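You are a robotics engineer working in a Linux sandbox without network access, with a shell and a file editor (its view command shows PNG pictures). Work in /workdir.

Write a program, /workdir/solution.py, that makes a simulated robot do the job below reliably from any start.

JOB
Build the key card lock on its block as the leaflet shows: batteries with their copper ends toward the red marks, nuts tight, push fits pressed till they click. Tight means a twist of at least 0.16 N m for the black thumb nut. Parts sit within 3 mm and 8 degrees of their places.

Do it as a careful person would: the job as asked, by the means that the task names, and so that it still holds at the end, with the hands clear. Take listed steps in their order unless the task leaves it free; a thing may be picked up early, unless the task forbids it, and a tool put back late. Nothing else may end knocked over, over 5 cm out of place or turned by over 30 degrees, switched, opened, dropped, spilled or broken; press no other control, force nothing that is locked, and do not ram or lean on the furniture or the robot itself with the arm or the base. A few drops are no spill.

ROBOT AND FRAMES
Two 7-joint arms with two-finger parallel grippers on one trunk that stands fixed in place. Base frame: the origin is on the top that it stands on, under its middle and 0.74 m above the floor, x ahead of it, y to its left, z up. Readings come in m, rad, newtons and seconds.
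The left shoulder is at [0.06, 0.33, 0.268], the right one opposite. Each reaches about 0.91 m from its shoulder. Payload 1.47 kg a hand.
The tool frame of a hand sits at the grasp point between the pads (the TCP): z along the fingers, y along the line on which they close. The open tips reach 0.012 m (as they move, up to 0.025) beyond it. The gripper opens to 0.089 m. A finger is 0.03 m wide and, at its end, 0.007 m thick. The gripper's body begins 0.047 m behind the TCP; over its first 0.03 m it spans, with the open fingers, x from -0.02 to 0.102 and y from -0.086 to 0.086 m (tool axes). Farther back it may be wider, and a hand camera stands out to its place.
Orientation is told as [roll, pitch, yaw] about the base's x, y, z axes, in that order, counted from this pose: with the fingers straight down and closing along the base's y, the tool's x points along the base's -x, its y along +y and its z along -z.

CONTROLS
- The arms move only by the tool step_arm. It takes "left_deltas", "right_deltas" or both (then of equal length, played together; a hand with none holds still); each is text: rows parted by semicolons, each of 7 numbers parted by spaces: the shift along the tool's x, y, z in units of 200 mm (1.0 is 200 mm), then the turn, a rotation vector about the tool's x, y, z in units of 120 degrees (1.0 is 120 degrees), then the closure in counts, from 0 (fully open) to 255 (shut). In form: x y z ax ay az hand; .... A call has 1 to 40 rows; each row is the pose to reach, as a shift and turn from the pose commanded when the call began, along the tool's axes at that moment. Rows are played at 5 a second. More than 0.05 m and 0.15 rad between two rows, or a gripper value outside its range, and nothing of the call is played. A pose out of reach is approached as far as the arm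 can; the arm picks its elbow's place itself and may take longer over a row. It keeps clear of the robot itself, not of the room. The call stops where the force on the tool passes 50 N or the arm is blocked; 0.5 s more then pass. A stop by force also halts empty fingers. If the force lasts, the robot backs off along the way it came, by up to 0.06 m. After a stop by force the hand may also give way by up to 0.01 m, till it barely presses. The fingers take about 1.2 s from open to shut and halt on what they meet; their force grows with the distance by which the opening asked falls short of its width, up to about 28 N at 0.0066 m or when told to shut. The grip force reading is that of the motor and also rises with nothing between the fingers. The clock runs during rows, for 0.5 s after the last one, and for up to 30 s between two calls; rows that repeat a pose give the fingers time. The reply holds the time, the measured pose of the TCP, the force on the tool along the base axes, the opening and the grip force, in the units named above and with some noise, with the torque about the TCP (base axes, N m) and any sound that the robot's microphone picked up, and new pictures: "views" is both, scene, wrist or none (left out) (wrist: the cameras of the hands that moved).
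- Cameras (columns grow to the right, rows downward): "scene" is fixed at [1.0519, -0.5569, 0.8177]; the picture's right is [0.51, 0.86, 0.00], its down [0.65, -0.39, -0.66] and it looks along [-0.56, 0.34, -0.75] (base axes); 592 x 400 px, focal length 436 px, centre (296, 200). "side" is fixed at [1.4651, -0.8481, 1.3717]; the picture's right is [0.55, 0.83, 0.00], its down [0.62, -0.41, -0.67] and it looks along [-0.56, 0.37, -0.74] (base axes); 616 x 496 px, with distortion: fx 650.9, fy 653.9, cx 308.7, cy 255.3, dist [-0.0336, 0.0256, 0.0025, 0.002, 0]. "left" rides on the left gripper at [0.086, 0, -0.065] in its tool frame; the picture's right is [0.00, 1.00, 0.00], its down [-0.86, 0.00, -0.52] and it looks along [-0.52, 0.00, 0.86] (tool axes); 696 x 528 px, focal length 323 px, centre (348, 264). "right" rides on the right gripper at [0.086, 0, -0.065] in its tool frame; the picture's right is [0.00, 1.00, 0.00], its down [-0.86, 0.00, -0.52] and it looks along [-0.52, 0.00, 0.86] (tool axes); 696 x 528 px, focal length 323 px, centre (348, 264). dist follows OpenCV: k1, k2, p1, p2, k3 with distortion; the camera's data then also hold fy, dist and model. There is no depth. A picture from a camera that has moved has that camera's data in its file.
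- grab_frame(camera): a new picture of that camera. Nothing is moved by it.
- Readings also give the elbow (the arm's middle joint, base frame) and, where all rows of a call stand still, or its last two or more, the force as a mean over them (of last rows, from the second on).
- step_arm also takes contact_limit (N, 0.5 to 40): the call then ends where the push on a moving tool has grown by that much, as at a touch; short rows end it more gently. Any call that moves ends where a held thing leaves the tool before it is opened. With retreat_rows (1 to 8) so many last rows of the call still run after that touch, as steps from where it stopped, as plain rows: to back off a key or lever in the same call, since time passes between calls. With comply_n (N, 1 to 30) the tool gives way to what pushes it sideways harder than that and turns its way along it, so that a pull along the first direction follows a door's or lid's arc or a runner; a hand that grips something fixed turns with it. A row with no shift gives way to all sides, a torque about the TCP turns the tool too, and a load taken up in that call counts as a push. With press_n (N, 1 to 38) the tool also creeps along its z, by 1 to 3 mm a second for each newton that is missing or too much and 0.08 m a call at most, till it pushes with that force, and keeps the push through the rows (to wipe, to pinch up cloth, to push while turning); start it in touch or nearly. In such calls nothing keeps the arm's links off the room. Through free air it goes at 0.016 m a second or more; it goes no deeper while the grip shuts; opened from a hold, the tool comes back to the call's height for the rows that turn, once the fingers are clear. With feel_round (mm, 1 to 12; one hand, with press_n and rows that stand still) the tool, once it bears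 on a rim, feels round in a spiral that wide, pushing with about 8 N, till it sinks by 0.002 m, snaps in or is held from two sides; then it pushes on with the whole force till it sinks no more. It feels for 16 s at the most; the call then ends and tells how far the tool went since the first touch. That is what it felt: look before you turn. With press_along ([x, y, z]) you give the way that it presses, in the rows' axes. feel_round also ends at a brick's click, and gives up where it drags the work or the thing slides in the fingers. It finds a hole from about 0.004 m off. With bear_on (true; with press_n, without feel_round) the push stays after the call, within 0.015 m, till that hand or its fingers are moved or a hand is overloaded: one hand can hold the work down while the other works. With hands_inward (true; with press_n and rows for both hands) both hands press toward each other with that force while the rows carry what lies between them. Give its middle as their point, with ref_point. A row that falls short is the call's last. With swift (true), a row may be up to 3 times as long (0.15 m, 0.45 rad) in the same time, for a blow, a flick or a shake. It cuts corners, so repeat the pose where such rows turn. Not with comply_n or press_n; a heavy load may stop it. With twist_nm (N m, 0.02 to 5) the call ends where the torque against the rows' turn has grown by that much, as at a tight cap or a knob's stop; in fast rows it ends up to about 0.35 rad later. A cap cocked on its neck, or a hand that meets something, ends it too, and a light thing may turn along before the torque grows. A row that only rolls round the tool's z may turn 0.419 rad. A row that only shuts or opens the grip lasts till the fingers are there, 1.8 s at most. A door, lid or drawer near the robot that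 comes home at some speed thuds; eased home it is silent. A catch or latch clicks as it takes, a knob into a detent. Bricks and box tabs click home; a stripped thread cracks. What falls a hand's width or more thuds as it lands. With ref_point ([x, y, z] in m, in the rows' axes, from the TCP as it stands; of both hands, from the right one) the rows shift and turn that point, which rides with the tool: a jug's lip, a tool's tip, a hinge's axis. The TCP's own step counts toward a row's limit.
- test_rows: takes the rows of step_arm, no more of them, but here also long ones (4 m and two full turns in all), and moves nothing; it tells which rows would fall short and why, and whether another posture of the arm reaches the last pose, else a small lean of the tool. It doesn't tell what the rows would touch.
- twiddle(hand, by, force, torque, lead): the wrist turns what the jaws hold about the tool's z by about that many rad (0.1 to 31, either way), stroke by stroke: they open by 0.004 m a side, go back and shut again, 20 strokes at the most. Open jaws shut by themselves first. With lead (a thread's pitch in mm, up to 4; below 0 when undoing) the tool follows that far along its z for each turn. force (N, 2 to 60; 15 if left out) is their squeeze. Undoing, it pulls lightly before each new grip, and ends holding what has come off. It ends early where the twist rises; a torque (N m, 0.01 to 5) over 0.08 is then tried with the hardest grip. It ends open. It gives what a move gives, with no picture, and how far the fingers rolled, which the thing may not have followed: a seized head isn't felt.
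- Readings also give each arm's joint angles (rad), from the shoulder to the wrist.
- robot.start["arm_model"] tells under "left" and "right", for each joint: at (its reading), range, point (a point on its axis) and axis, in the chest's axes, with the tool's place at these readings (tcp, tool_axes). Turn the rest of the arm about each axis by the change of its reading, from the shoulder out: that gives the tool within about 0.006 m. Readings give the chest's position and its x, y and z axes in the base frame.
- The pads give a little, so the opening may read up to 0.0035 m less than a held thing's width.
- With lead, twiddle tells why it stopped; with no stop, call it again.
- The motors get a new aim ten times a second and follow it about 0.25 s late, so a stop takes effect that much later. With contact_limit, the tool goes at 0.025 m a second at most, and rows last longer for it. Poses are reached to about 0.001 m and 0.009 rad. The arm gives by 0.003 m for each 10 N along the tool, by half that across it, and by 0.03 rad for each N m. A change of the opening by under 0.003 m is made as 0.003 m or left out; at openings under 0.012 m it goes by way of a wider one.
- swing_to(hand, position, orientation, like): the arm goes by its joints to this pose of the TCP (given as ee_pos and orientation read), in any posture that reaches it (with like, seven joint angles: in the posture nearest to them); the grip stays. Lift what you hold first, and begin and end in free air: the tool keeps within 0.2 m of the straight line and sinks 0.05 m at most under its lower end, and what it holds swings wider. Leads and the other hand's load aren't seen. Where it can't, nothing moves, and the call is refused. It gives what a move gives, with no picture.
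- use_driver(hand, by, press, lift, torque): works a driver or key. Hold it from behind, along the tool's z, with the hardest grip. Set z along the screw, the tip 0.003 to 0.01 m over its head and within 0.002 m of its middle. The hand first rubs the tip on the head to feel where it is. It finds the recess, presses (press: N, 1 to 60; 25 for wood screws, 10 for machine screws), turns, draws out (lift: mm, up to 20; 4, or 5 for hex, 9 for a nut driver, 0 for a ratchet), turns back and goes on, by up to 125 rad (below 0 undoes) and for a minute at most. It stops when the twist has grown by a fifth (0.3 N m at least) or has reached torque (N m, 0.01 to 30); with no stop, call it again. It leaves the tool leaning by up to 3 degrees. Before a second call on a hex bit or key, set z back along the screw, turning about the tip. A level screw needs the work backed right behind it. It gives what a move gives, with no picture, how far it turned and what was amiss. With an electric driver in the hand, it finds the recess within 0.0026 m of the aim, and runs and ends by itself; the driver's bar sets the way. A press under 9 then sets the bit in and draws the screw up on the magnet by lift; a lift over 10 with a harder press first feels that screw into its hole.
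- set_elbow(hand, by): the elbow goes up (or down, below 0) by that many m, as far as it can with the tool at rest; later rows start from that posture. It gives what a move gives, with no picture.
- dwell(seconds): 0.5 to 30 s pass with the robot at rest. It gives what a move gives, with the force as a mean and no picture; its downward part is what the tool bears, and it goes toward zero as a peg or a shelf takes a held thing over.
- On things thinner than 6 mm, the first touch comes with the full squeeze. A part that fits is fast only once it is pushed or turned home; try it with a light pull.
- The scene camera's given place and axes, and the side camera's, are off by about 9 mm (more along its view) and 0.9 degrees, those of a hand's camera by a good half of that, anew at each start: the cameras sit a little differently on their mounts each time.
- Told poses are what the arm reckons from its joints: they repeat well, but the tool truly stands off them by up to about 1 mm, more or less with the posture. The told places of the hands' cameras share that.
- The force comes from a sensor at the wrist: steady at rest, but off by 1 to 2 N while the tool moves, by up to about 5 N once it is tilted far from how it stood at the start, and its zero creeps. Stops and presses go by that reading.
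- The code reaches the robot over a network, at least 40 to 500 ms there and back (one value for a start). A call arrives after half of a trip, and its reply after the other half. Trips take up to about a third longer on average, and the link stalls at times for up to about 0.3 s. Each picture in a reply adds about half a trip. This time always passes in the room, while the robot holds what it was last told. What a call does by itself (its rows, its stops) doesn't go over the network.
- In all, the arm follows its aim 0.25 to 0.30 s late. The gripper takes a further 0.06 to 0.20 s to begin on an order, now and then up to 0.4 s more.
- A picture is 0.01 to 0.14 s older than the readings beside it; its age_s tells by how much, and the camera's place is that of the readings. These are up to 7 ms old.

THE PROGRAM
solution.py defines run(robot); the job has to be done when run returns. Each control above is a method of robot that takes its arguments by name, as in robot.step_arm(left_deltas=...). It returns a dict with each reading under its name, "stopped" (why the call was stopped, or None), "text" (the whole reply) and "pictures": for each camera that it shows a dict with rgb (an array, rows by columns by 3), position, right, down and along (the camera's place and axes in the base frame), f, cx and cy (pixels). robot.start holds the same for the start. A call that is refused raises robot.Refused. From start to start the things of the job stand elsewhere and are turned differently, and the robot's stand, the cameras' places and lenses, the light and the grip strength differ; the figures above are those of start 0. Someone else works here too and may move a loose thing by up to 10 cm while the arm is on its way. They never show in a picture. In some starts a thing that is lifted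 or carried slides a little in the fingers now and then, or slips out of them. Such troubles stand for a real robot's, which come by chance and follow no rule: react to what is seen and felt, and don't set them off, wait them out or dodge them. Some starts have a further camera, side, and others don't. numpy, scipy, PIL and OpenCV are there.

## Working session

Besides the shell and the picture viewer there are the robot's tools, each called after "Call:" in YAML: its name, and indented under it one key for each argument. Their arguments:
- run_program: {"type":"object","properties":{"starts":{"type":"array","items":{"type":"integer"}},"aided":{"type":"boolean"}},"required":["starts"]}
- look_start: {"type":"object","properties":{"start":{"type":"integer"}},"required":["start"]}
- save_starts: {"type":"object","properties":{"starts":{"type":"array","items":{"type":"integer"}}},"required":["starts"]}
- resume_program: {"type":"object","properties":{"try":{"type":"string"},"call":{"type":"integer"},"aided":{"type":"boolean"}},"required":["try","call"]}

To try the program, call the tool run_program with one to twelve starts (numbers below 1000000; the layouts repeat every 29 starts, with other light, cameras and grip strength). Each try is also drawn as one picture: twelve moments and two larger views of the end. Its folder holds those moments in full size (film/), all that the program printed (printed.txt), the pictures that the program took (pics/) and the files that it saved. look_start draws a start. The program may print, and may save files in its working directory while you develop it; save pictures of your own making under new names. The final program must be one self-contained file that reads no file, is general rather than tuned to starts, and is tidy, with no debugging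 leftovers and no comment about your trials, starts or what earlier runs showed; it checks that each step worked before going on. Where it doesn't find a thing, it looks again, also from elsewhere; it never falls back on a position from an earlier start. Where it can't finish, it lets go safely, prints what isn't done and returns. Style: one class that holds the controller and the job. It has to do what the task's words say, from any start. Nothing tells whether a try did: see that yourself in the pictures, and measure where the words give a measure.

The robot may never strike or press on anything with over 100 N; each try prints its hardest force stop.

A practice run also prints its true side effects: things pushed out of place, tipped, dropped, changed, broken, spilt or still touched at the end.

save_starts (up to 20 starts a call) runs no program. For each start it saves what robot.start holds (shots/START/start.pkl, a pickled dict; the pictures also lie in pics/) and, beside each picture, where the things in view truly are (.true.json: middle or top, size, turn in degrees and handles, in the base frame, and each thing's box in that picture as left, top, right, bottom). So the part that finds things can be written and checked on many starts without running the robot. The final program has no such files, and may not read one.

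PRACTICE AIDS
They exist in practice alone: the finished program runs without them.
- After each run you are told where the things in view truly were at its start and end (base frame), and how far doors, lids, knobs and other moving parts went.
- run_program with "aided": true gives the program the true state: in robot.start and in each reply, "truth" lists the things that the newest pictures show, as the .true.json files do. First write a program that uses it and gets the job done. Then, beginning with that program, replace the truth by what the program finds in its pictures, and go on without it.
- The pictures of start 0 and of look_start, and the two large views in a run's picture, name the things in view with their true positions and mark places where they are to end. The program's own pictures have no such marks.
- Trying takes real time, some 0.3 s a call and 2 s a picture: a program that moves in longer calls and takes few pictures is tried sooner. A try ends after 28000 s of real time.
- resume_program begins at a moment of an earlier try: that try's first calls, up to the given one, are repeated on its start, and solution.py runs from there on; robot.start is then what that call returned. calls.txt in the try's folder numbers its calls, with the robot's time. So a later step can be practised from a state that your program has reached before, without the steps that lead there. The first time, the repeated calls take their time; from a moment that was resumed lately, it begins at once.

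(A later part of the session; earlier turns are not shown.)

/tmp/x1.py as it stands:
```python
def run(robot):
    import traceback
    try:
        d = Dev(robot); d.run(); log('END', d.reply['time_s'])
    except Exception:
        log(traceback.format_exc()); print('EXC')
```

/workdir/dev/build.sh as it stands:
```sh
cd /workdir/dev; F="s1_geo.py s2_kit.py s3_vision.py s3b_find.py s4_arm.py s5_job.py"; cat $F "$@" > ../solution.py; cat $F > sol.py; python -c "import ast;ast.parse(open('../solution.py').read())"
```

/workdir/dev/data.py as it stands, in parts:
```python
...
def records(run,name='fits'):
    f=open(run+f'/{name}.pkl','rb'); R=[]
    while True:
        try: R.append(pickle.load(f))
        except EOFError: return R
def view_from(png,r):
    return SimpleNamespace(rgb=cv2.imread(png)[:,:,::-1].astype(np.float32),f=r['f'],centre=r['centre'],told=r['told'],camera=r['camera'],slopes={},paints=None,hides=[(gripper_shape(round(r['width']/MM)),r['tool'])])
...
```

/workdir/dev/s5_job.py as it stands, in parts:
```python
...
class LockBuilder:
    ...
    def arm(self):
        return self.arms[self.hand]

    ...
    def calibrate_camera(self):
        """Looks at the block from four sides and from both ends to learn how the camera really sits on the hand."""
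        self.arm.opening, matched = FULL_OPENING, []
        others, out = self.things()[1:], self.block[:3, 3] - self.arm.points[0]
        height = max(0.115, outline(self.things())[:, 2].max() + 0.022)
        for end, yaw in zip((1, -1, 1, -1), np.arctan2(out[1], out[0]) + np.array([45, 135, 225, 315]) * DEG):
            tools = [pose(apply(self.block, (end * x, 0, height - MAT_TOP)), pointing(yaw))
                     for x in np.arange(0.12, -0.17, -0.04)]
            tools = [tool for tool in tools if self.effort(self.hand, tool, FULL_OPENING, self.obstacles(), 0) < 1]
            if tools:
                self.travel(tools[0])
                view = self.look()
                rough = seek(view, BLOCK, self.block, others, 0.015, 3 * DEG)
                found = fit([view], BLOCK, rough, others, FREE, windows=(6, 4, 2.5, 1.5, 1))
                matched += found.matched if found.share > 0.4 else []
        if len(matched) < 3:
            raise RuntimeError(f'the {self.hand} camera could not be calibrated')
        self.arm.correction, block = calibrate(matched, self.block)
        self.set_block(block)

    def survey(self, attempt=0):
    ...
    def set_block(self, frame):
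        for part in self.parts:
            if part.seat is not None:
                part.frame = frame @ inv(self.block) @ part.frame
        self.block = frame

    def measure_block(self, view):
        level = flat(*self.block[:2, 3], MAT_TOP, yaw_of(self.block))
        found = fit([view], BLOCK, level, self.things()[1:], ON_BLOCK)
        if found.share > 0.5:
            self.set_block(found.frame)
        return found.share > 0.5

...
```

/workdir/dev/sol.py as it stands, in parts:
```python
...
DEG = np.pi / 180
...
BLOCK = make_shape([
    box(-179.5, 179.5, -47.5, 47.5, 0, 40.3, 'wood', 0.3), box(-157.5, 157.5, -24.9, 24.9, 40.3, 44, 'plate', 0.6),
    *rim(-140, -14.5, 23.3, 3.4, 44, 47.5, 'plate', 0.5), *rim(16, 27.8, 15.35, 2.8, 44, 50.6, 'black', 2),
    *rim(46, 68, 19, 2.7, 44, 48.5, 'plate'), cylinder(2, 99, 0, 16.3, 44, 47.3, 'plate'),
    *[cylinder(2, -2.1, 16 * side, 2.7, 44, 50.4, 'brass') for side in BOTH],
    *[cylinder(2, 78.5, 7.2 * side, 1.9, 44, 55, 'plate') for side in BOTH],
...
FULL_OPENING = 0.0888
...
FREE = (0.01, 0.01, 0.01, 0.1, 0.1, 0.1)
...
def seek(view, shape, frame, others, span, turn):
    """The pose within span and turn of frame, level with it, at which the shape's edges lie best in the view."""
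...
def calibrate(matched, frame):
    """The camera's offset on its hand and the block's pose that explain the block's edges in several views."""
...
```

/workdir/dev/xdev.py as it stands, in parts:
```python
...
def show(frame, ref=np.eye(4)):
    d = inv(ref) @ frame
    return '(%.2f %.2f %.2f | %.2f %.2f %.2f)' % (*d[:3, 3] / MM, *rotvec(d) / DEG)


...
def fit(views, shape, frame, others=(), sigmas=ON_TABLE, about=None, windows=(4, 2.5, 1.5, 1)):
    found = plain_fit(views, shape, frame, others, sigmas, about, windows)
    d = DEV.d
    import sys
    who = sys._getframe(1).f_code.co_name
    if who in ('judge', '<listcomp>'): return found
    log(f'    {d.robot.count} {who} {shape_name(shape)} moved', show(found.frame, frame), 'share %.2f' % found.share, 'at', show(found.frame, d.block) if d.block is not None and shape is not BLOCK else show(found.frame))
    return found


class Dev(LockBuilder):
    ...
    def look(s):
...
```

```bash
cd /workdir; cut -c1-200 runs/019_start9/dev.txt; echo; for n in 22 24; do grep -v "found " runs/019_start$n/dev.txt | cut -c1-200; cat runs/019_start$n/printed.txt; done
```

```text
    [8 set_elbow] left hand out of reach, approached as far as the arm can: row 1
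    elbow [-0.06  0.42  0.85  1.34 -0.56  1.76  2.31] -> [ 0.11  0.36  0.6   1.35 -0.47  1.72  2.25]
    [12 set_elbow] left hand out of reach, approached as far as the arm can: row 1
    elbow [-1.02  0.55  1.22  2.09 -0.65  0.95 -2.14] -> [-0.75  0.33  0.89  2.11 -0.35  0.84 -2.35]
    13 calibrate_camera block moved (-0.16 -0.54 -1.86 | 0.47 -0.18 0.13) share 0.64 at (525.24 158.30 6.14 | 0.51 0.18 80.76)
    15 calibrate_camera block moved (-0.41 0.48 -0.50 | -0.24 0.27 0.06) share 0.70 at (530.43 155.73 7.50 | -0.39 0.05 80.69)
    17 calibrate_camera block moved (-0.29 0.60 -1.09 | -0.61 0.13 -0.30) share 0.78 at (530.34 160.86 6.91 | -0.59 -0.32 80.82)
    19 calibrate_camera block moved (-0.15 -0.36 0.37 | -0.11 -0.82 0.25) share 0.78 at (526.30 162.09 8.37 | 0.49 -0.76 80.88)
CAL left (1.15 2.53 0.35 | -0.15 -0.24 -0.27) block (528.00 159.64 8.00 | 0.00 0.00 80.85)
SURVEY 0 40 s cpu cov1.53 hol1.28 lev1.16 bat1.46 bat1.43 bat1.43 bat1.38 rea1.01 mot1.17 fol1.17 nut1.59 nut1.54 tur1.34 spi1.08
    found cover (-0.10 -116.79 0.00 | 0.00 0.00 0.01)
    found holder (-285.42 -155.12 0.00 | 0.00 0.00 4.02)
    found lever (320.25 -34.47 0.00 | 0.00 0.00 0.08)
    found battery (-245.33 -27.80 0.00 | 0.00 0.00 179.80)
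    found battery (-330.34 -82.89 0.00 | 0.00 0.00 179.88)
    found battery (-245.01 -82.91 0.00 | 0.00 0.00 0.28)
    found battery (-330.10 -27.81 0.00 | 0.00 0.00 -0.02)
    found reader (-138.78 -199.77 0.00 | 0.00 0.00 0.30)
    found motor (-60.96 -199.86 0.00 | 0.00 0.00 69.18)
    found follower (244.93 -29.61 0.00 | 0.00 0.00 -18.94)
    found nut (25.05 -200.26 0.00 | 0.00 0.00 -57.55)
    found nut (86.51 -200.05 0.00 | 0.00 0.00 -76.70)
    found turn (154.99 -200.03 0.00 | 0.00 0.00 29.65)
    found spindle (245.00 -114.88 0.00 | -0.00 -0.00 -90.10)
CHECKPOINT 30_holder call 30
PLAN holder right cost 2.33 lean 0/0 x-axis [ 1.  0. -0.] tip [-0.    0.    5.25] 0.1 s at 74 s
    34 calibrate_camera block moved (-0.03 -0.35 0.09 | -0.26 0.12 0.06) share 0.76 at (529.58 155.80 8.09 | -0.30 -0.08 80.41)
    [36 set_elbow] right hand out of reach, approached as far as the arm can: row 1
    elbow [-0.04  0.7   0.92  1.69 -0.62  1.06  1.05] -> [ 0.29  0.54  0.47  1.71 -0.28  0.96  0.85]
    37 calibrate_camera block moved (0.15 -0.41 0.02 | -0.35 -0.01 0.07) share 0.72 at (532.18 159.72 8.02 | -0.29 -0.25 80.42)
    39 calibrate_camera block moved (-0.47 0.11 0.13 | 0.06 -0.14 0.05) share 0.84 at (527.81 161.69 8.13 | 0.15 -0.08 80.40)
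    [41 set_elbow] right hand out of reach, approached as far as the arm can: row 1
    elbow [-0.11  0.79  1.04  1.67 -0.74  1.13 -2.02] -> [ 0.63  0.49  0.07  1.71 -0.04  0.94 -2.45]
    42 calibrate_camera block moved (0.42 -0.54 -0.35 | 0.31 -0.03 -0.22) share 0.67 at (526.10 158.72 7.65 | 0.28 0.19 80.64)
CAL right (0.28 1.91 1.47 | -0.18 0.13 -0.15) block (528.67 159.01 8.00 | 0.00 0.00 80.65)
    loose moved (-0.74 0.15 0.00 | 0.00 0.00 -0.17) True
    TRUE holder off by [0.4 0.6 0.1] yaw 0 tilt 0
    taken w 38.7 28.0 q [ 0.52  0.66 -0.26  1.64  0.21  0.87 -1.3 ]
    HELD take holder off by [ 1.2 -0.9 -0.3] yaw 0 tilt 0
    HELD line_up holder off by [ 0.2 -0.4  0.4] yaw 0 tilt 0
    51 measure_held holder moved (-0.13 0.00 0.00 | 0.00 0.15 -0.00) share 0.77 at (-77.56 0.71 58.50 | -0.00 0.15 0.23)
    51 measure_block block moved (0.10 0.30 -0.21 | -0.01 0.04 0.03) share 0.67 at (528.40 159.16 7.79 | -0.03 0.03 80.68)
    [54 step_arm] stopped in row 5 (right hand): TOUCH
    touch (-0.61 -0.08 1.06 | 0.01 0.12 0.20) F [-0.7 -0.6  0.6] M [-0.04  0.    0.01] w 38.7
    press 12 (-0.51 -0.18 0.86 | -0.22 0.12 0.14) F [-0.9 -1.2 11.4] M [-0.11  0.12  0.  ] w 38.7
    press 21 (-0.51 -0.15 0.76 | -0.16 0.12 0.20) F [-2.2 -1.4 21.7] M [-0.14  0.14  0.  ] w 38.7
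    [57 step_arm] heard: snap
    press 30 (-0.80 -0.02 -0.64 | -0.51 -0.40 0.20) F [-2.5 -1.2 29.9] M [-0.11  0.18 -0.01] w 38.7
    press 1 (-0.93 0.14 -0.64 | -0.56 -0.40 0.14) F [2.5 2.9 1.1] M [-0.06  0.07 -0.02] w 38.7
    62 measure_block block moved (-0.25 -0.00 -0.16 | -0.00 -0.01 -0.01) share 0.84 at (528.36 158.91 7.84 | 0.00 -0.01 80.67)
    62 measure_seated holder moved (-0.39 -0.03 0.00 | -0.00 -0.00 0.09) share 0.88 at (-77.59 -0.03 43.70 | -0.00 -0.00 0.09)
    TRUE holder off by [ 0.5  0.9 -0.4] yaw 0 tilt 0
    [67 set_elbow] right hand out of reach, approached as far as the arm can: row 1
    elbow [-0.1  -0.54 -0.78  1.93 -0.37  1.61  0.75] -> [-0.41 -0.42 -0.59  1.94 -0.23  1.56  0.61]
END 186.3

    [8 set_elbow] left hand out of reach, approached as far as the arm can: row 1
    elbow [ 0.15  0.45  0.89  1.29 -0.54  1.84  2.54] -> [ 0.26  0.41  0.73  1.29 -0.47  1.81  2.5 ]
    [12 set_elbow] left hand out of reach, approached as far as the arm can: row 1
    elbow [-0.21 -0.24  0.83  2.57  0.26  0.75 -2.47] -> [ 0.44 -0.16  0.18  2.57  0.04  0.73 -2.31]
    13 calibrate_camera block moved (5.62 2.79 4.99 | 0.22 0.19 -0.46) share 0.83 at (466.80 83.41 12.99 | -0.23 0.35 164.58)
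    15 calibrate_camera block moved (-3.70 -2.80 2.60 | -4.35 0.14 -0.16) share 0.47 at (468.51 78.86 10.60 | -1.06 -6.22 164.27)
    17 calibrate_camera block moved (1.26 -2.90 4.48 | -0.19 -0.23 0.79) share 0.78 at (481.32 81.55 12.48 | 0.29 -0.32 164.33)
    19 calibrate_camera block moved (-2.99 -2.53 4.65 | -0.07 -0.07 -0.57) share 0.75 at (473.99 88.83 12.65 | 0.09 -0.12 164.47)
CAL left (-2.45 3.84 7.91 | 0.10 -0.14 0.34) block (473.51 81.84 8.00 | 0.00 0.00 164.11)
SURVEY 0 24 s cpu cov1.59 hol1.24 lev1.11 bat1.48 bat1.46 bat1.42 bat1.33 rea1.08 mot1.15 fol1.46 nut1.63 nut1.62 tur1.33 spi1.07
CHECKPOINT 30_holder call 30
PLAN holder left cost 1.68 lean 15/15 x-axis [-0.97  0.    0.26] tip [-1.55  0.    9.09] 0.1 s at 74 s
    loose moved (0.85 -0.12 0.00 | 0.00 0.00 0.03) True
    TRUE holder off by [-0.9 -1.9  0.1] yaw -0 tilt 0
    taken w 38.9 27.8 q [ 0.04  1.    0.33  1.12 -0.37  0.81  0.21]
    HELD take holder off by [ 0.9 -0.9  0.1] yaw -0 tilt 0
    HELD line_up holder off by [ 2.  -1.4 -0.3] yaw -0 tilt 0
    39 measure_held holder moved (-0.07 -0.00 0.05 | -0.00 -0.57 -0.00) share 0.59 at (-77.50 0.52 59.34 | 0.11 -0.68 0.07)
    39 measure_block block moved (0.50 0.65 0.42 | 0.00 0.01 0.04) share 0.81 at (472.85 81.35 8.42 | -0.01 0.01 164.15)
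    [42 step_arm] stopped in row 5 (left hand): TOUCH
    touch (0.15 0.21 0.56 | -0.22 -0.06 0.12) F [-0.8  0.7  0.6] M [0.   0.06 0.01] w 38.9
    press 12 (0.07 0.22 0.27 | 0.16 -0.00 0.02) F [-1.3  1.  11.3] M [0.1  0.11 0.  ] w 38.9
    press 21 (0.02 0.32 0.13 | 0.16 0.74 0.13) F [ 0.4  0.8 19. ] M [0.15 0.05 0.01] w 38.9
    [45 step_arm] heard: snap
    press 30 (0.10 -0.16 -1.20 | 0.49 1.49 -0.03) F [ 0.6  0.4 27.3] M [ 0.01 -0.02  0.01] w 38.9
    press 1 (0.20 -0.20 -1.13 | 0.49 1.14 0.03) F [ 3.4 -1.9  0. ] M [-0.18 -0.11  0.01] w 38.9
    50 measure_block block moved (-0.38 -0.08 0.32 | 0.00 0.01 -0.06) share 0.79 at (473.23 81.32 8.32 | -0.01 0.00 164.09)
    50 measure_seated holder moved (0.41 0.03 0.00 | -0.00 -0.00 0.07) share 0.83 at (-76.79 0.03 43.70 | -0.00 -0.00 0.07)
    TRUE holder off by [-0.4 -1.9 -0.9] yaw -0 tilt 0
END 142.8
    [7 set_elbow] right hand out of reach, approached as far as the arm can: row 1
    elbow [-0.01  0.49  0.72  1.21 -0.59  1.77  2.21] -> [ 0.13  0.44  0.51  1.22 -0.5   1.73  2.15]
    10 calibrate_camera block moved (-2.55 2.46 -5.87 | -0.33 -0.07 -0.57) share 0.55 at (576.92 -197.34 2.13 | -0.33 -0.08 0.61)
    [12 set_elbow] right hand out of reach, approached as far as the arm can: row 1
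    elbow [-0.47  0.    0.78  2.4  -0.    0.74  0.85] -> [-0.47  0.    0.78  2.4  -0.    0.74  0.85]
    13 calibrate_camera block moved (-0.62 0.53 -2.24 | -2.39 0.28 0.64) share 0.54 at (580.16 -201.72 5.76 | -2.39 0.28 0.82)
    [15 set_elbow] right hand out of reach, approached as far as the arm can: row 1
    elbow [-0.29  0.89  0.78  1.29 -0.62  1.2  -0.52] -> [ 0.01  0.75  0.28  1.32 -0.21  1.1  -0.72]
    16 calibrate_camera block moved (-5.02 -2.23 -5.94 | 0.28 0.03 -0.18) share 0.57 at (577.03 -198.28 2.06 | 0.28 0.03 0.50)
    18 calibrate_camera block moved (6.37 -1.71 -3.79 | 0.22 -0.13 -0.09) share 0.59 at (575.92 -197.63 4.21 | 0.22 -0.13 0.59)
CAL right (-0.64 3.02 -5.06 | 0.15 0.04 -0.23) block (577.12 -198.18 8.00 | 0.00 0.00 0.80)
SURVEY 0 47 s cpu cov1.07 hol1.38 lev0.80 bat1.32 bat1.29 bat1.28 bat1.17 rea0.84 mot1.07 fol0.94 nut1.49 nut1.43 tur1.09 spi0.98
CHECKPOINT 29_holder call 29
PLAN holder right cost 1.26 lean 8/8 x-axis [ 0.99 -0.   -0.13] tip [-0.52  0.    7.03] 0.1 s at 85 s
    loose moved (-0.55 0.36 0.00 | 0.00 0.00 -0.08) True
    TRUE holder off by [-0.1  0.6  0.1] yaw 0 tilt 0
    taken w 39.2 28.1 q [ 0.   -0.38 -0.12  2.93 -0.1   0.72 -0.11]
    HELD take holder off by [ 0.  -0.7  0.3] yaw -0 tilt 0
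    HELD line_up holder off by [-0.3  0.7  0.3] yaw 0 tilt 0
    38 measure_held holder moved (-0.71 -0.00 0.09 | -0.00 0.23 -0.00) share 0.44 at (-77.49 -0.02 59.48 | 0.11 0.12 -0.10)
    38 measure_block block moved (0.32 0.02 0.28 | -0.02 -0.02 0.03) share 0.45 at (577.44 -198.16 8.28 | -0.02 -0.02 0.83)
    [41 step_arm] stopped in row 5 (right hand): TOUCH
    touch (0.26 0.22 1.00 | 0.00 0.00 -0.20) F [ 0.  -0.1  0.4] M [0.02 0.13 0.  ] w 39.2
    press 12 (0.19 0.22 0.81 | 0.00 0.11 -0.08) F [ 0.3 -0.3 11.4] M [ 0.04  0.07 -0.01] w 39.2
    press 21 (0.36 0.22 0.70 | 0.00 0.00 -0.08) F [-1.3 -0.2 21.9] M [0.02 0.27 0.  ] w 39.2
    [44 step_arm] heard: snap
    press 30 (-0.14 0.29 -0.50 | 0.11 0.00 -0.10) F [-1.6 -0.8 29.9] M [ 0.01  0.14 -0.01] w 39.2
    press 1 (-0.95 -0.04 -0.40 | 0.23 0.00 -0.05) F [ 3.1 -0.1  1.2] M [0.05 0.09 0.  ] w 39.2
    49 measure_block block moved (-0.20 -0.11 -0.00 | -0.01 -0.07 0.04) share 0.67 at (576.92 -198.29 8.00 | -0.01 -0.07 0.84)
    49 measure_seated holder moved (-0.56 -0.10 0.00 | -0.00 -0.00 -0.24) share 0.82 at (-77.76 -0.10 43.70 | -0.00 -0.00 -0.24)
    TRUE holder off by [-0.1 -0.5 -0.5] yaw 0 tilt 0
END 168.1
```

```bash
cd /workdir/dev && python - <<'E'
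s=open('s5_job.py').read()
s=s.replace("self.arm.opening, matched = FULL_OPENING, []","self.arm.opening, views, matched = FULL_OPENING, [], []")
s=s.replace('''                view = self.look()
                rough = seek(view, BLOCK, self.block, others, 0.015, 3 * DEG)
                found = fit([view], BLOCK, rough, others, FREE, windows=(6, 4, 2.5, 1.5, 1))
                matched += found.matched if found.share > 0.4 else []
        if len(matched) < 3:
            raise RuntimeError(f'the {self.hand} camera could not be calibrated')
        self.arm.correction, block = calibrate(matched, self.block)
        self.set_block(block)
''','''                views.append(self.look())
        block = self.block
        for span, windows in ((0.015, (6, 4, 2.5, 1.5, 1)), (0.002, (2.5, 1.5, 1))):
            fits = [fit([view], BLOCK, seek(view, BLOCK, block, others, span, 3 * span), others, FREE, windows=windows)
                    for view in views]
            matched = [found.matched[0] for found in fits if found.share > 0.35]
            if len(matched) < 3:
                raise RuntimeError(f'the {self.hand} camera could not be calibrated')
            correction, block = calibrate(matched, block)
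            for view in views:
                view.camera = view.told @ correction
        self.arm.correction = correction
        self.set_block(block)
''').replace("self.arm.opening, views, matched = FULL_OPENING, [], []","self.arm.opening, views = FULL_OPENING, []")
s=s.replace('''        if found.share > 0.5:
            self.set_block(found.frame)
        return found.share > 0.5''','''        if found.share > 0.35:
            self.set_block(found.frame)
        return found.share > 0.35''')
open('s5_job.py','w').write(s)
s=open('xdev.py').read()
s=s.replace("if who in ('judge', '<listcomp>'): return found","if who == 'judge': return found")
open('xdev.py','w').write(s)
E
sh build.sh xdev.py /tmp/x1.py
cat > /tmp/t9.py <<'E'
exec(open('/workdir/dev/data.py').read())
for n in (22,24):
    d=f'/workdir/runs/019_start{n}'; R=[r for r in records(d,'views') if r['who']=='calibrate_camera']
    views=[view_from(f"{d}/v{r['call']:03d}.png",r) for r in R]; block=R[0]['block']; others=[]
    for span, windows in ((0.015, (6, 4, 2.5, 1.5, 1)), (0.002, (2.5, 1.5, 1)), (0.002, (2.5, 1.5, 1))):
        fits = [fit([view], BLOCK, seek(view, BLOCK, block, others, span, 3 * span), others, FREE, windows=windows) for view in views]
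        correction, block = calibrate([f.matched[0] for f in fits], block)
        for view in views: view.camera = view.told @ correction
        print(n,[round(f.share,2) for f in fits],show(correction),show(block))
E
python /tmp/t9.py; sh build.sh xdev.py /tmp/x1.py
```

```text
22 [np.float64(0.83), np.float64(0.47), np.float64(0.78), np.float64(0.75)] (-2.45 3.84 7.91 | 0.10 -0.14 0.34) (473.51 81.84 8.00 | 0.00 0.00 164.11)
22 [np.float64(0.83), np.float64(0.64), np.float64(0.78), np.float64(0.75)] (-2.36 3.78 7.90 | 0.08 -0.15 0.33) (473.55 81.86 8.00 | 0.00 0.00 164.13)
22 [np.float64(0.83), np.float64(0.64), np.float64(0.78), np.float64(0.75)] (-2.36 3.78 7.90 | 0.08 -0.16 0.33) (473.55 81.86 8.00 | 0.00 0.00 164.13)
24 [np.float64(0.55), np.float64(0.54), np.float64(0.57), np.float64(0.59)] (-0.64 3.02 -5.06 | 0.15 0.04 -0.23) (577.12 -198.18 8.00 | 0.00 0.00 0.80)
24 [np.float64(0.55), np.float64(0.66), np.float64(0.58), np.float64(0.59)] (-0.80 2.84 -5.03 | 0.10 0.09 -0.22) (577.11 -198.21 8.00 | 0.00 0.00 0.81)
24 [np.float64(0.55), np.float64(0.66), np.float64(0.58), np.float64(0.59)] (-0.81 2.84 -5.03 | 0.10 0.10 -0.22) (577.12 -198.21 8.00 | 0.00 0.00 0.81)
```

Call:
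run_program:
  starts: [1,2,3,4,5,6,7,8,9,20,22,24]
  aided: true

```text
start 1: the program did not end by itself; ended at 78 s after 30 calls; force stops 0; side effects: none; picture: runs/020_start1/film.png
truly, at the start (base frame, m): lock test block middle [0.526, -0.096, 0.051], turned 9.0 degrees; brass follower middle [0.767, -0.085, 0.015], turned -11.0 degrees; square spindle middle [0.786, -0.17, 0.033], turned 9.0 degrees; lock cover middle [0.545, -0.211, 0.025], turned 9.0 degrees; battery holder middle [0.27, -0.295, 0.016], turned 13.0 degrees; lock battery middle [0.205, -0.178, 0.015], turned 9.0 degrees; lock battery middle [0.288, -0.164, 0.015], turned -171.0 degrees; lock battery middle [0.213, -0.232, 0.015], turned -171.0 degrees; lock battery middle [0.297, -0.218, 0.015], turned 9.0 degrees; card reader module middle [0.421, -0.316, 0.019], turned 9.0 degrees; clutch motor middle [0.499, -0.303, 0.017], turned 79.0 degrees; black thumb nut middle [0.583, -0.289, 0.015], turned 9.0 degrees; black thumb nut middle [0.644, -0.279, 0.015], turned 9.0 degrees; lever handle middle [0.855, -0.127, 0.029], turned 9.0 degrees; privacy turn middle [0.711, -0.268, 0.02], turned 39.0 degrees; door lock leaflet middle [0.503, 0.139, 0.133], turned 6.0 degrees
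truly, at the end (base frame, m): lock test block middle [0.526, -0.096, 0.051], turned 9.0 degrees; brass follower middle [0.767, -0.085, 0.015], turned -11.0 degrees; square spindle middle [0.786, -0.17, 0.033], turned 9.0 degrees; lock cover middle [0.545, -0.211, 0.025], turned 9.0 degrees; battery holder middle [0.27, -0.295, 0.016], turned 13.0 degrees; lock battery middle [0.205, -0.178, 0.015], turned 9.0 degrees; lock battery middle [0.288, -0.164, 0.015], turned -171.0 degrees; lock battery middle [0.213, -0.232, 0.015], turned -171.0 degrees; lock battery middle [0.297, -0.218, 0.015], turned 9.0 degrees; card reader module middle [0.421, -0.316, 0.019], turned 9.0 degrees; clutch motor middle [0.499, -0.303, 0.017], turned 79.0 degrees; black thumb nut middle [0.583, -0.289, 0.015], turned 9.0 degrees; black thumb nut middle [0.644, -0.279, 0.015], turned 9.0 degrees; lever handle middle [0.855, -0.127, 0.029], turned 9.0 degrees; privacy turn middle [0.711, -0.268, 0.02], turned 39.0 degrees; door lock kit board middle [0.538, -0.17, 0.016], turned 9.0 degrees

start 2: the program did not end by itself; ended at 80 s after 33 calls; force stops 0; side effects: none; picture: runs/020_start2/film.png
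truly, at the start (base frame, m): lock test block middle [0.574, -0.222, 0.051], turned -4.0 degrees; brass follower middle [0.811, -0.268, 0.015], turned -24.0 degrees; square spindle middle [0.81, -0.355, 0.033], turned -4.0 degrees; lock cover middle [0.565, -0.339, 0.025], turned -4.0 degrees; battery holder middle [0.278, -0.355, 0.016], turned 0.0 degrees; lock battery middle [0.243, -0.225, 0.015], turned -4.0 degrees; lock battery middle [0.328, -0.232, 0.015], turned 176.0 degrees; lock battery middle [0.239, -0.28, 0.015], turned 176.0 degrees; lock battery middle [0.324, -0.287, 0.015], turned -4.0 degrees; card reader module middle [0.421, -0.411, 0.019], turned -4.0 degrees; clutch motor middle [0.499, -0.417, 0.017], turned 66.0 degrees; black thumb nut middle [0.584, -0.423, 0.015], turned -4.0 degrees; black thumb nut middle [0.646, -0.428, 0.015], turned -4.0 degrees; lever handle middle [0.887, -0.329, 0.029], turned -4.0 degrees; privacy turn middle [0.714, -0.433, 0.02], turned 26.0 degrees; door lock leaflet middle [0.664, 0.001, 0.133], turned -9.0 degrees
truly, at the end (base frame, m): lock test block middle [0.574, -0.222, 0.051], turned -4.0 degrees; brass follower middle [0.811, -0.268, 0.015], turned -24.0 degrees; square spindle middle [0.81, -0.355, 0.033], turned -4.0 degrees; lock cover middle [0.565, -0.339, 0.025], turned -4.0 degrees; battery holder middle [0.278, -0.355, 0.016], turned 0.0 degrees; lock battery middle [0.243, -0.225, 0.015], turned -4.0 degrees; lock battery middle [0.328, -0.232, 0.015], turned 176.0 degrees; lock battery middle [0.239, -0.28, 0.015], turned 176.0 degrees; lock battery middle [0.324, -0.287, 0.015], turned -4.0 degrees; card reader module middle [0.421, -0.411, 0.019], turned -4.0 degrees; clutch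 motor middle [0.499, -0.417, 0.017], turned 66.0 degrees; black thumb nut middle [0.584, -0.423, 0.015], turned -4.0 degrees; black thumb nut middle [0.646, -0.428, 0.015], turned -4.0 degrees; lever handle middle [0.887, -0.329, 0.029], turned -4.0 degrees; privacy turn middle [0.714, -0.433, 0.02], turned 26.0 degrees; door lock kit board middle [0.568, -0.297, 0.016], turned -4.0 degrees

start 3: the program ran to its end; ended at 308 s after 155 calls; force stops 0; side effects: none; picture: runs/020_start3/film.png
truly, at the start (base frame, m): lock test block middle [0.555, -0.109, 0.051], turned 10.0 degrees; brass follower middle [0.796, -0.097, 0.015], turned -10.0 degrees; square spindle middle [0.816, -0.182, 0.033], turned 10.0 degrees; lock cover middle [0.574, -0.224, 0.025], turned 10.0 degrees; battery holder middle [0.3, -0.309, 0.016], turned 14.0 degrees; lock battery middle [0.234, -0.191, 0.015], turned 10.0 degrees; lock battery middle [0.318, -0.177, 0.015], turned -170.0 degrees; lock battery middle [0.243, -0.245, 0.015], turned -170.0 degrees; lock battery middle [0.327, -0.231, 0.015], turned 10.0 degrees; card reader module middle [0.451, -0.329, 0.019], turned 10.0 degrees; clutch motor middle [0.529, -0.316, 0.017], turned 80.0 degrees; black thumb nut middle [0.613, -0.302, 0.015], turned 10.0 degrees; black thumb nut middle [0.674, -0.291, 0.015], turned 10.0 degrees; lever handle middle [0.884, -0.139, 0.029], turned 10.0 degrees; privacy turn middle [0.741, -0.28, 0.02], turned 40.0 degrees; door lock leaflet middle [0.501, 0.142, 0.133], turned 0.0 degrees
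truly, at the end (base frame, m): lock test block middle [0.555, -0.109, 0.051], turned 10.0 degrees; brass follower middle [0.796, -0.097, 0.015], turned -10.0 degrees; square spindle middle [0.816, -0.182, 0.033], turned 10.0 degrees; lock cover middle [0.574, -0.224, 0.025], turned 10.0 degrees; battery holder middle [0.479, -0.121, 0.059], turned 9.0 degrees; lock battery middle [0.45, -0.117, 0.062], turned 9.0 degrees; lock battery middle [0.453, -0.135, 0.062], turned 10.0 degrees; lock battery middle [0.243, -0.245, 0.015], turned -170.0 degrees; lock battery middle [0.509, -0.126, 0.062], turned 10.0 degrees; card reader module middle [0.451, -0.329, 0.019], turned 10.0 degrees; clutch motor middle [0.529, -0.316, 0.017], turned 80.0 degrees; black thumb nut middle [0.613, -0.302, 0.015], turned 10.0 degrees; black thumb nut middle [0.674, -0.291, 0.015], turned 10.0 degrees; lever handle middle [0.884, -0.139, 0.029], turned 10.0 degrees; privacy turn middle [0.741, -0.28, 0.02], turned 40.0 degrees
Looking again, since the arm did not arrive.
Giving up, since the arm did not arrive. Not done: battery, reader, motor, follower, spindle, cover, nut, nut, turn, lever

start 4: the simulator could not run this start; take another

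start 5: the simulator could not run this start; take another

start 6: the simulator could not run this start; take another

start 7: the simulator could not run this start; take another

start 8: the program ran to its end; ended at 357 s after 174 calls; force stops 0; side effects: none; picture: runs/020_start8/film.png
truly, at the start (base frame, m): lock test block middle [0.526, -0.101, 0.051], turned 8.0 degrees; brass follower middle [0.768, -0.097, 0.015], turned -12.0 degrees; square spindle middle [0.785, -0.182, 0.033], turned 8.0 degrees; lock cover middle [0.542, -0.217, 0.025], turned 8.0 degrees; battery holder middle [0.265, -0.294, 0.016], turned 12.0 degrees; lock battery middle [0.203, -0.174, 0.015], turned 8.0 degrees; lock battery middle [0.287, -0.163, 0.015], turned -172.0 degrees; lock battery middle [0.21, -0.229, 0.015], turned -172.0 degrees; lock battery middle [0.295, -0.217, 0.015], turned 8.0 degrees; card reader module middle [0.416, -0.319, 0.019], turned 8.0 degrees; clutch motor middle [0.494, -0.308, 0.017], turned 78.0 degrees; black thumb nut middle [0.578, -0.296, 0.015], turned 8.0 degrees; black thumb nut middle [0.64, -0.288, 0.015], turned 8.0 degrees; lever handle middle [0.855, -0.141, 0.029], turned 8.0 degrees; privacy turn middle [0.707, -0.278, 0.02], turned 38.0 degrees; door lock leaflet middle [0.541, 0.132, 0.133], turned 5.0 degrees
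truly, at the end (base frame, m): lock test block middle [0.525, -0.102, 0.051], turned 8.0 degrees; brass follower middle [0.768, -0.097, 0.015], turned -12.0 degrees; square spindle middle [0.785, -0.182, 0.033], turned 8.0 degrees; lock cover middle [0.542, -0.217, 0.025], turned 8.0 degrees; battery holder middle [0.449, -0.113, 0.059], turned 8.0 degrees; lock battery middle [0.42, -0.108, 0.062], turned 8.0 degrees; lock battery middle [0.422, -0.125, 0.062], turned 8.0 degrees; lock battery middle [0.21, -0.229, 0.015], turned -172.0 degrees; lock battery middle [0.479, -0.117, 0.062], turned 8.0 degrees; card reader module middle [0.416, -0.319, 0.019], turned 8.0 degrees; clutch motor middle [0.494, -0.308, 0.017], turned 78.0 degrees; black thumb nut middle [0.578, -0.296, 0.015], turned 8.0 degrees; black thumb nut middle [0.64, -0.288, 0.015], turned 8.0 degrees; lever handle middle [0.855, -0.141, 0.029], turned 8.0 degrees; privacy turn middle [0.707, -0.278, 0.02], turned 38.0 degrees; door lock kit board middle [0.536, -0.176, 0.016], turned 8.0 degrees
Looking again, since the arm did not arrive.
Looking again, since the arm did not arrive.
Giving up, since the arm did not arrive. Not done: battery, reader, motor, follower, spindle, cover, nut, nut, turn, lever
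The hand is not parked, since row 1 steps farther than a row can; nothing moved.

start 9: the simulator could not run this start; take another

start 20: the program ran to its end; ended at 491 s after 242 calls; force stops 0; side effects: none; picture: runs/020_start20/film.png
truly, at the start (base frame, m): lock test block middle [0.486, -0.204, 0.051], turned 96.0 degrees; brass follower middle [0.49, 0.038, 0.015], turned 76.0 degrees; square spindle middle [0.576, 0.052, 0.033], turned 96.0 degrees; lock cover middle [0.603, -0.192, 0.025], turned 96.0 degrees; battery holder middle [0.669, -0.472, 0.016], turned 100.0 degrees; lock battery middle [0.547, -0.529, 0.015], turned 96.0 degrees; lock battery middle [0.539, -0.445, 0.015], turned -84.0 degrees; lock battery middle [0.602, -0.524, 0.015], turned -84.0 degrees; lock battery middle [0.594, -0.439, 0.015], turned 96.0 degrees; card reader module middle [0.699, -0.322, 0.019], turned 96.0 degrees; clutch motor middle [0.691, -0.243, 0.017], turned 166.0 degrees; black thumb nut middle [0.683, -0.159, 0.015], turned 96.0 degrees; black thumb nut middle [0.676, -0.097, 0.015], turned 96.0 degrees; lever handle middle [0.537, 0.123, 0.029], turned 96.0 degrees; privacy turn middle [0.669, -0.029, 0.02], turned 126.0 degrees; door lock leaflet middle [0.218, -0.26, 0.133], turned 97.0 degrees
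truly, at the end (base frame, m): lock test block middle [0.486, -0.204, 0.051], turned 96.0 degrees; brass follower middle [0.49, 0.038, 0.015], turned 76.0 degrees; square spindle middle [0.576, 0.052, 0.033], turned 96.0 degrees; lock cover middle [0.603, -0.192, 0.025], turned 96.0 degrees; battery holder middle [0.494, -0.28, 0.059], turned 96.0 degrees; lock battery middle [0.488, -0.309, 0.062], turned 96.0 degrees; lock battery middle [0.506, -0.308, 0.062], turned 96.0 degrees; lock battery middle [0.482, -0.253, 0.062], turned 96.0 degrees; lock battery middle [0.5, -0.251, 0.062], turned 96.0 degrees; card reader module middle [0.51, -0.184, 0.059], turned 87.0 degrees; clutch motor middle [0.691, -0.243, 0.017], turned 166.0 degrees; black thumb nut middle [0.683, -0.159, 0.015], turned 96.0 degrees; black thumb nut middle [0.676, -0.097, 0.015], turned 96.0 degrees; lever handle middle [0.537, 0.123, 0.029], turned 96.0 degrees; privacy turn middle [0.669, -0.029, 0.02], turned 126.0 degrees
Looking again, since the reader slipped out.
Looking again, since the reader is not to be seen.
Looking again, since the reader is not to be seen.
Looking again, since the reader is not to be seen.
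Looking again, since the reader is not to be seen.
Looking again, since the reader is not to be seen.
Giving up, since the reader would not go on. Not done: reader, motor, follower, spindle, cover, nut, nut, turn, lever

start 22: the simulator could not run this start; take another

start 24: the simulator could not run this start; take another
```

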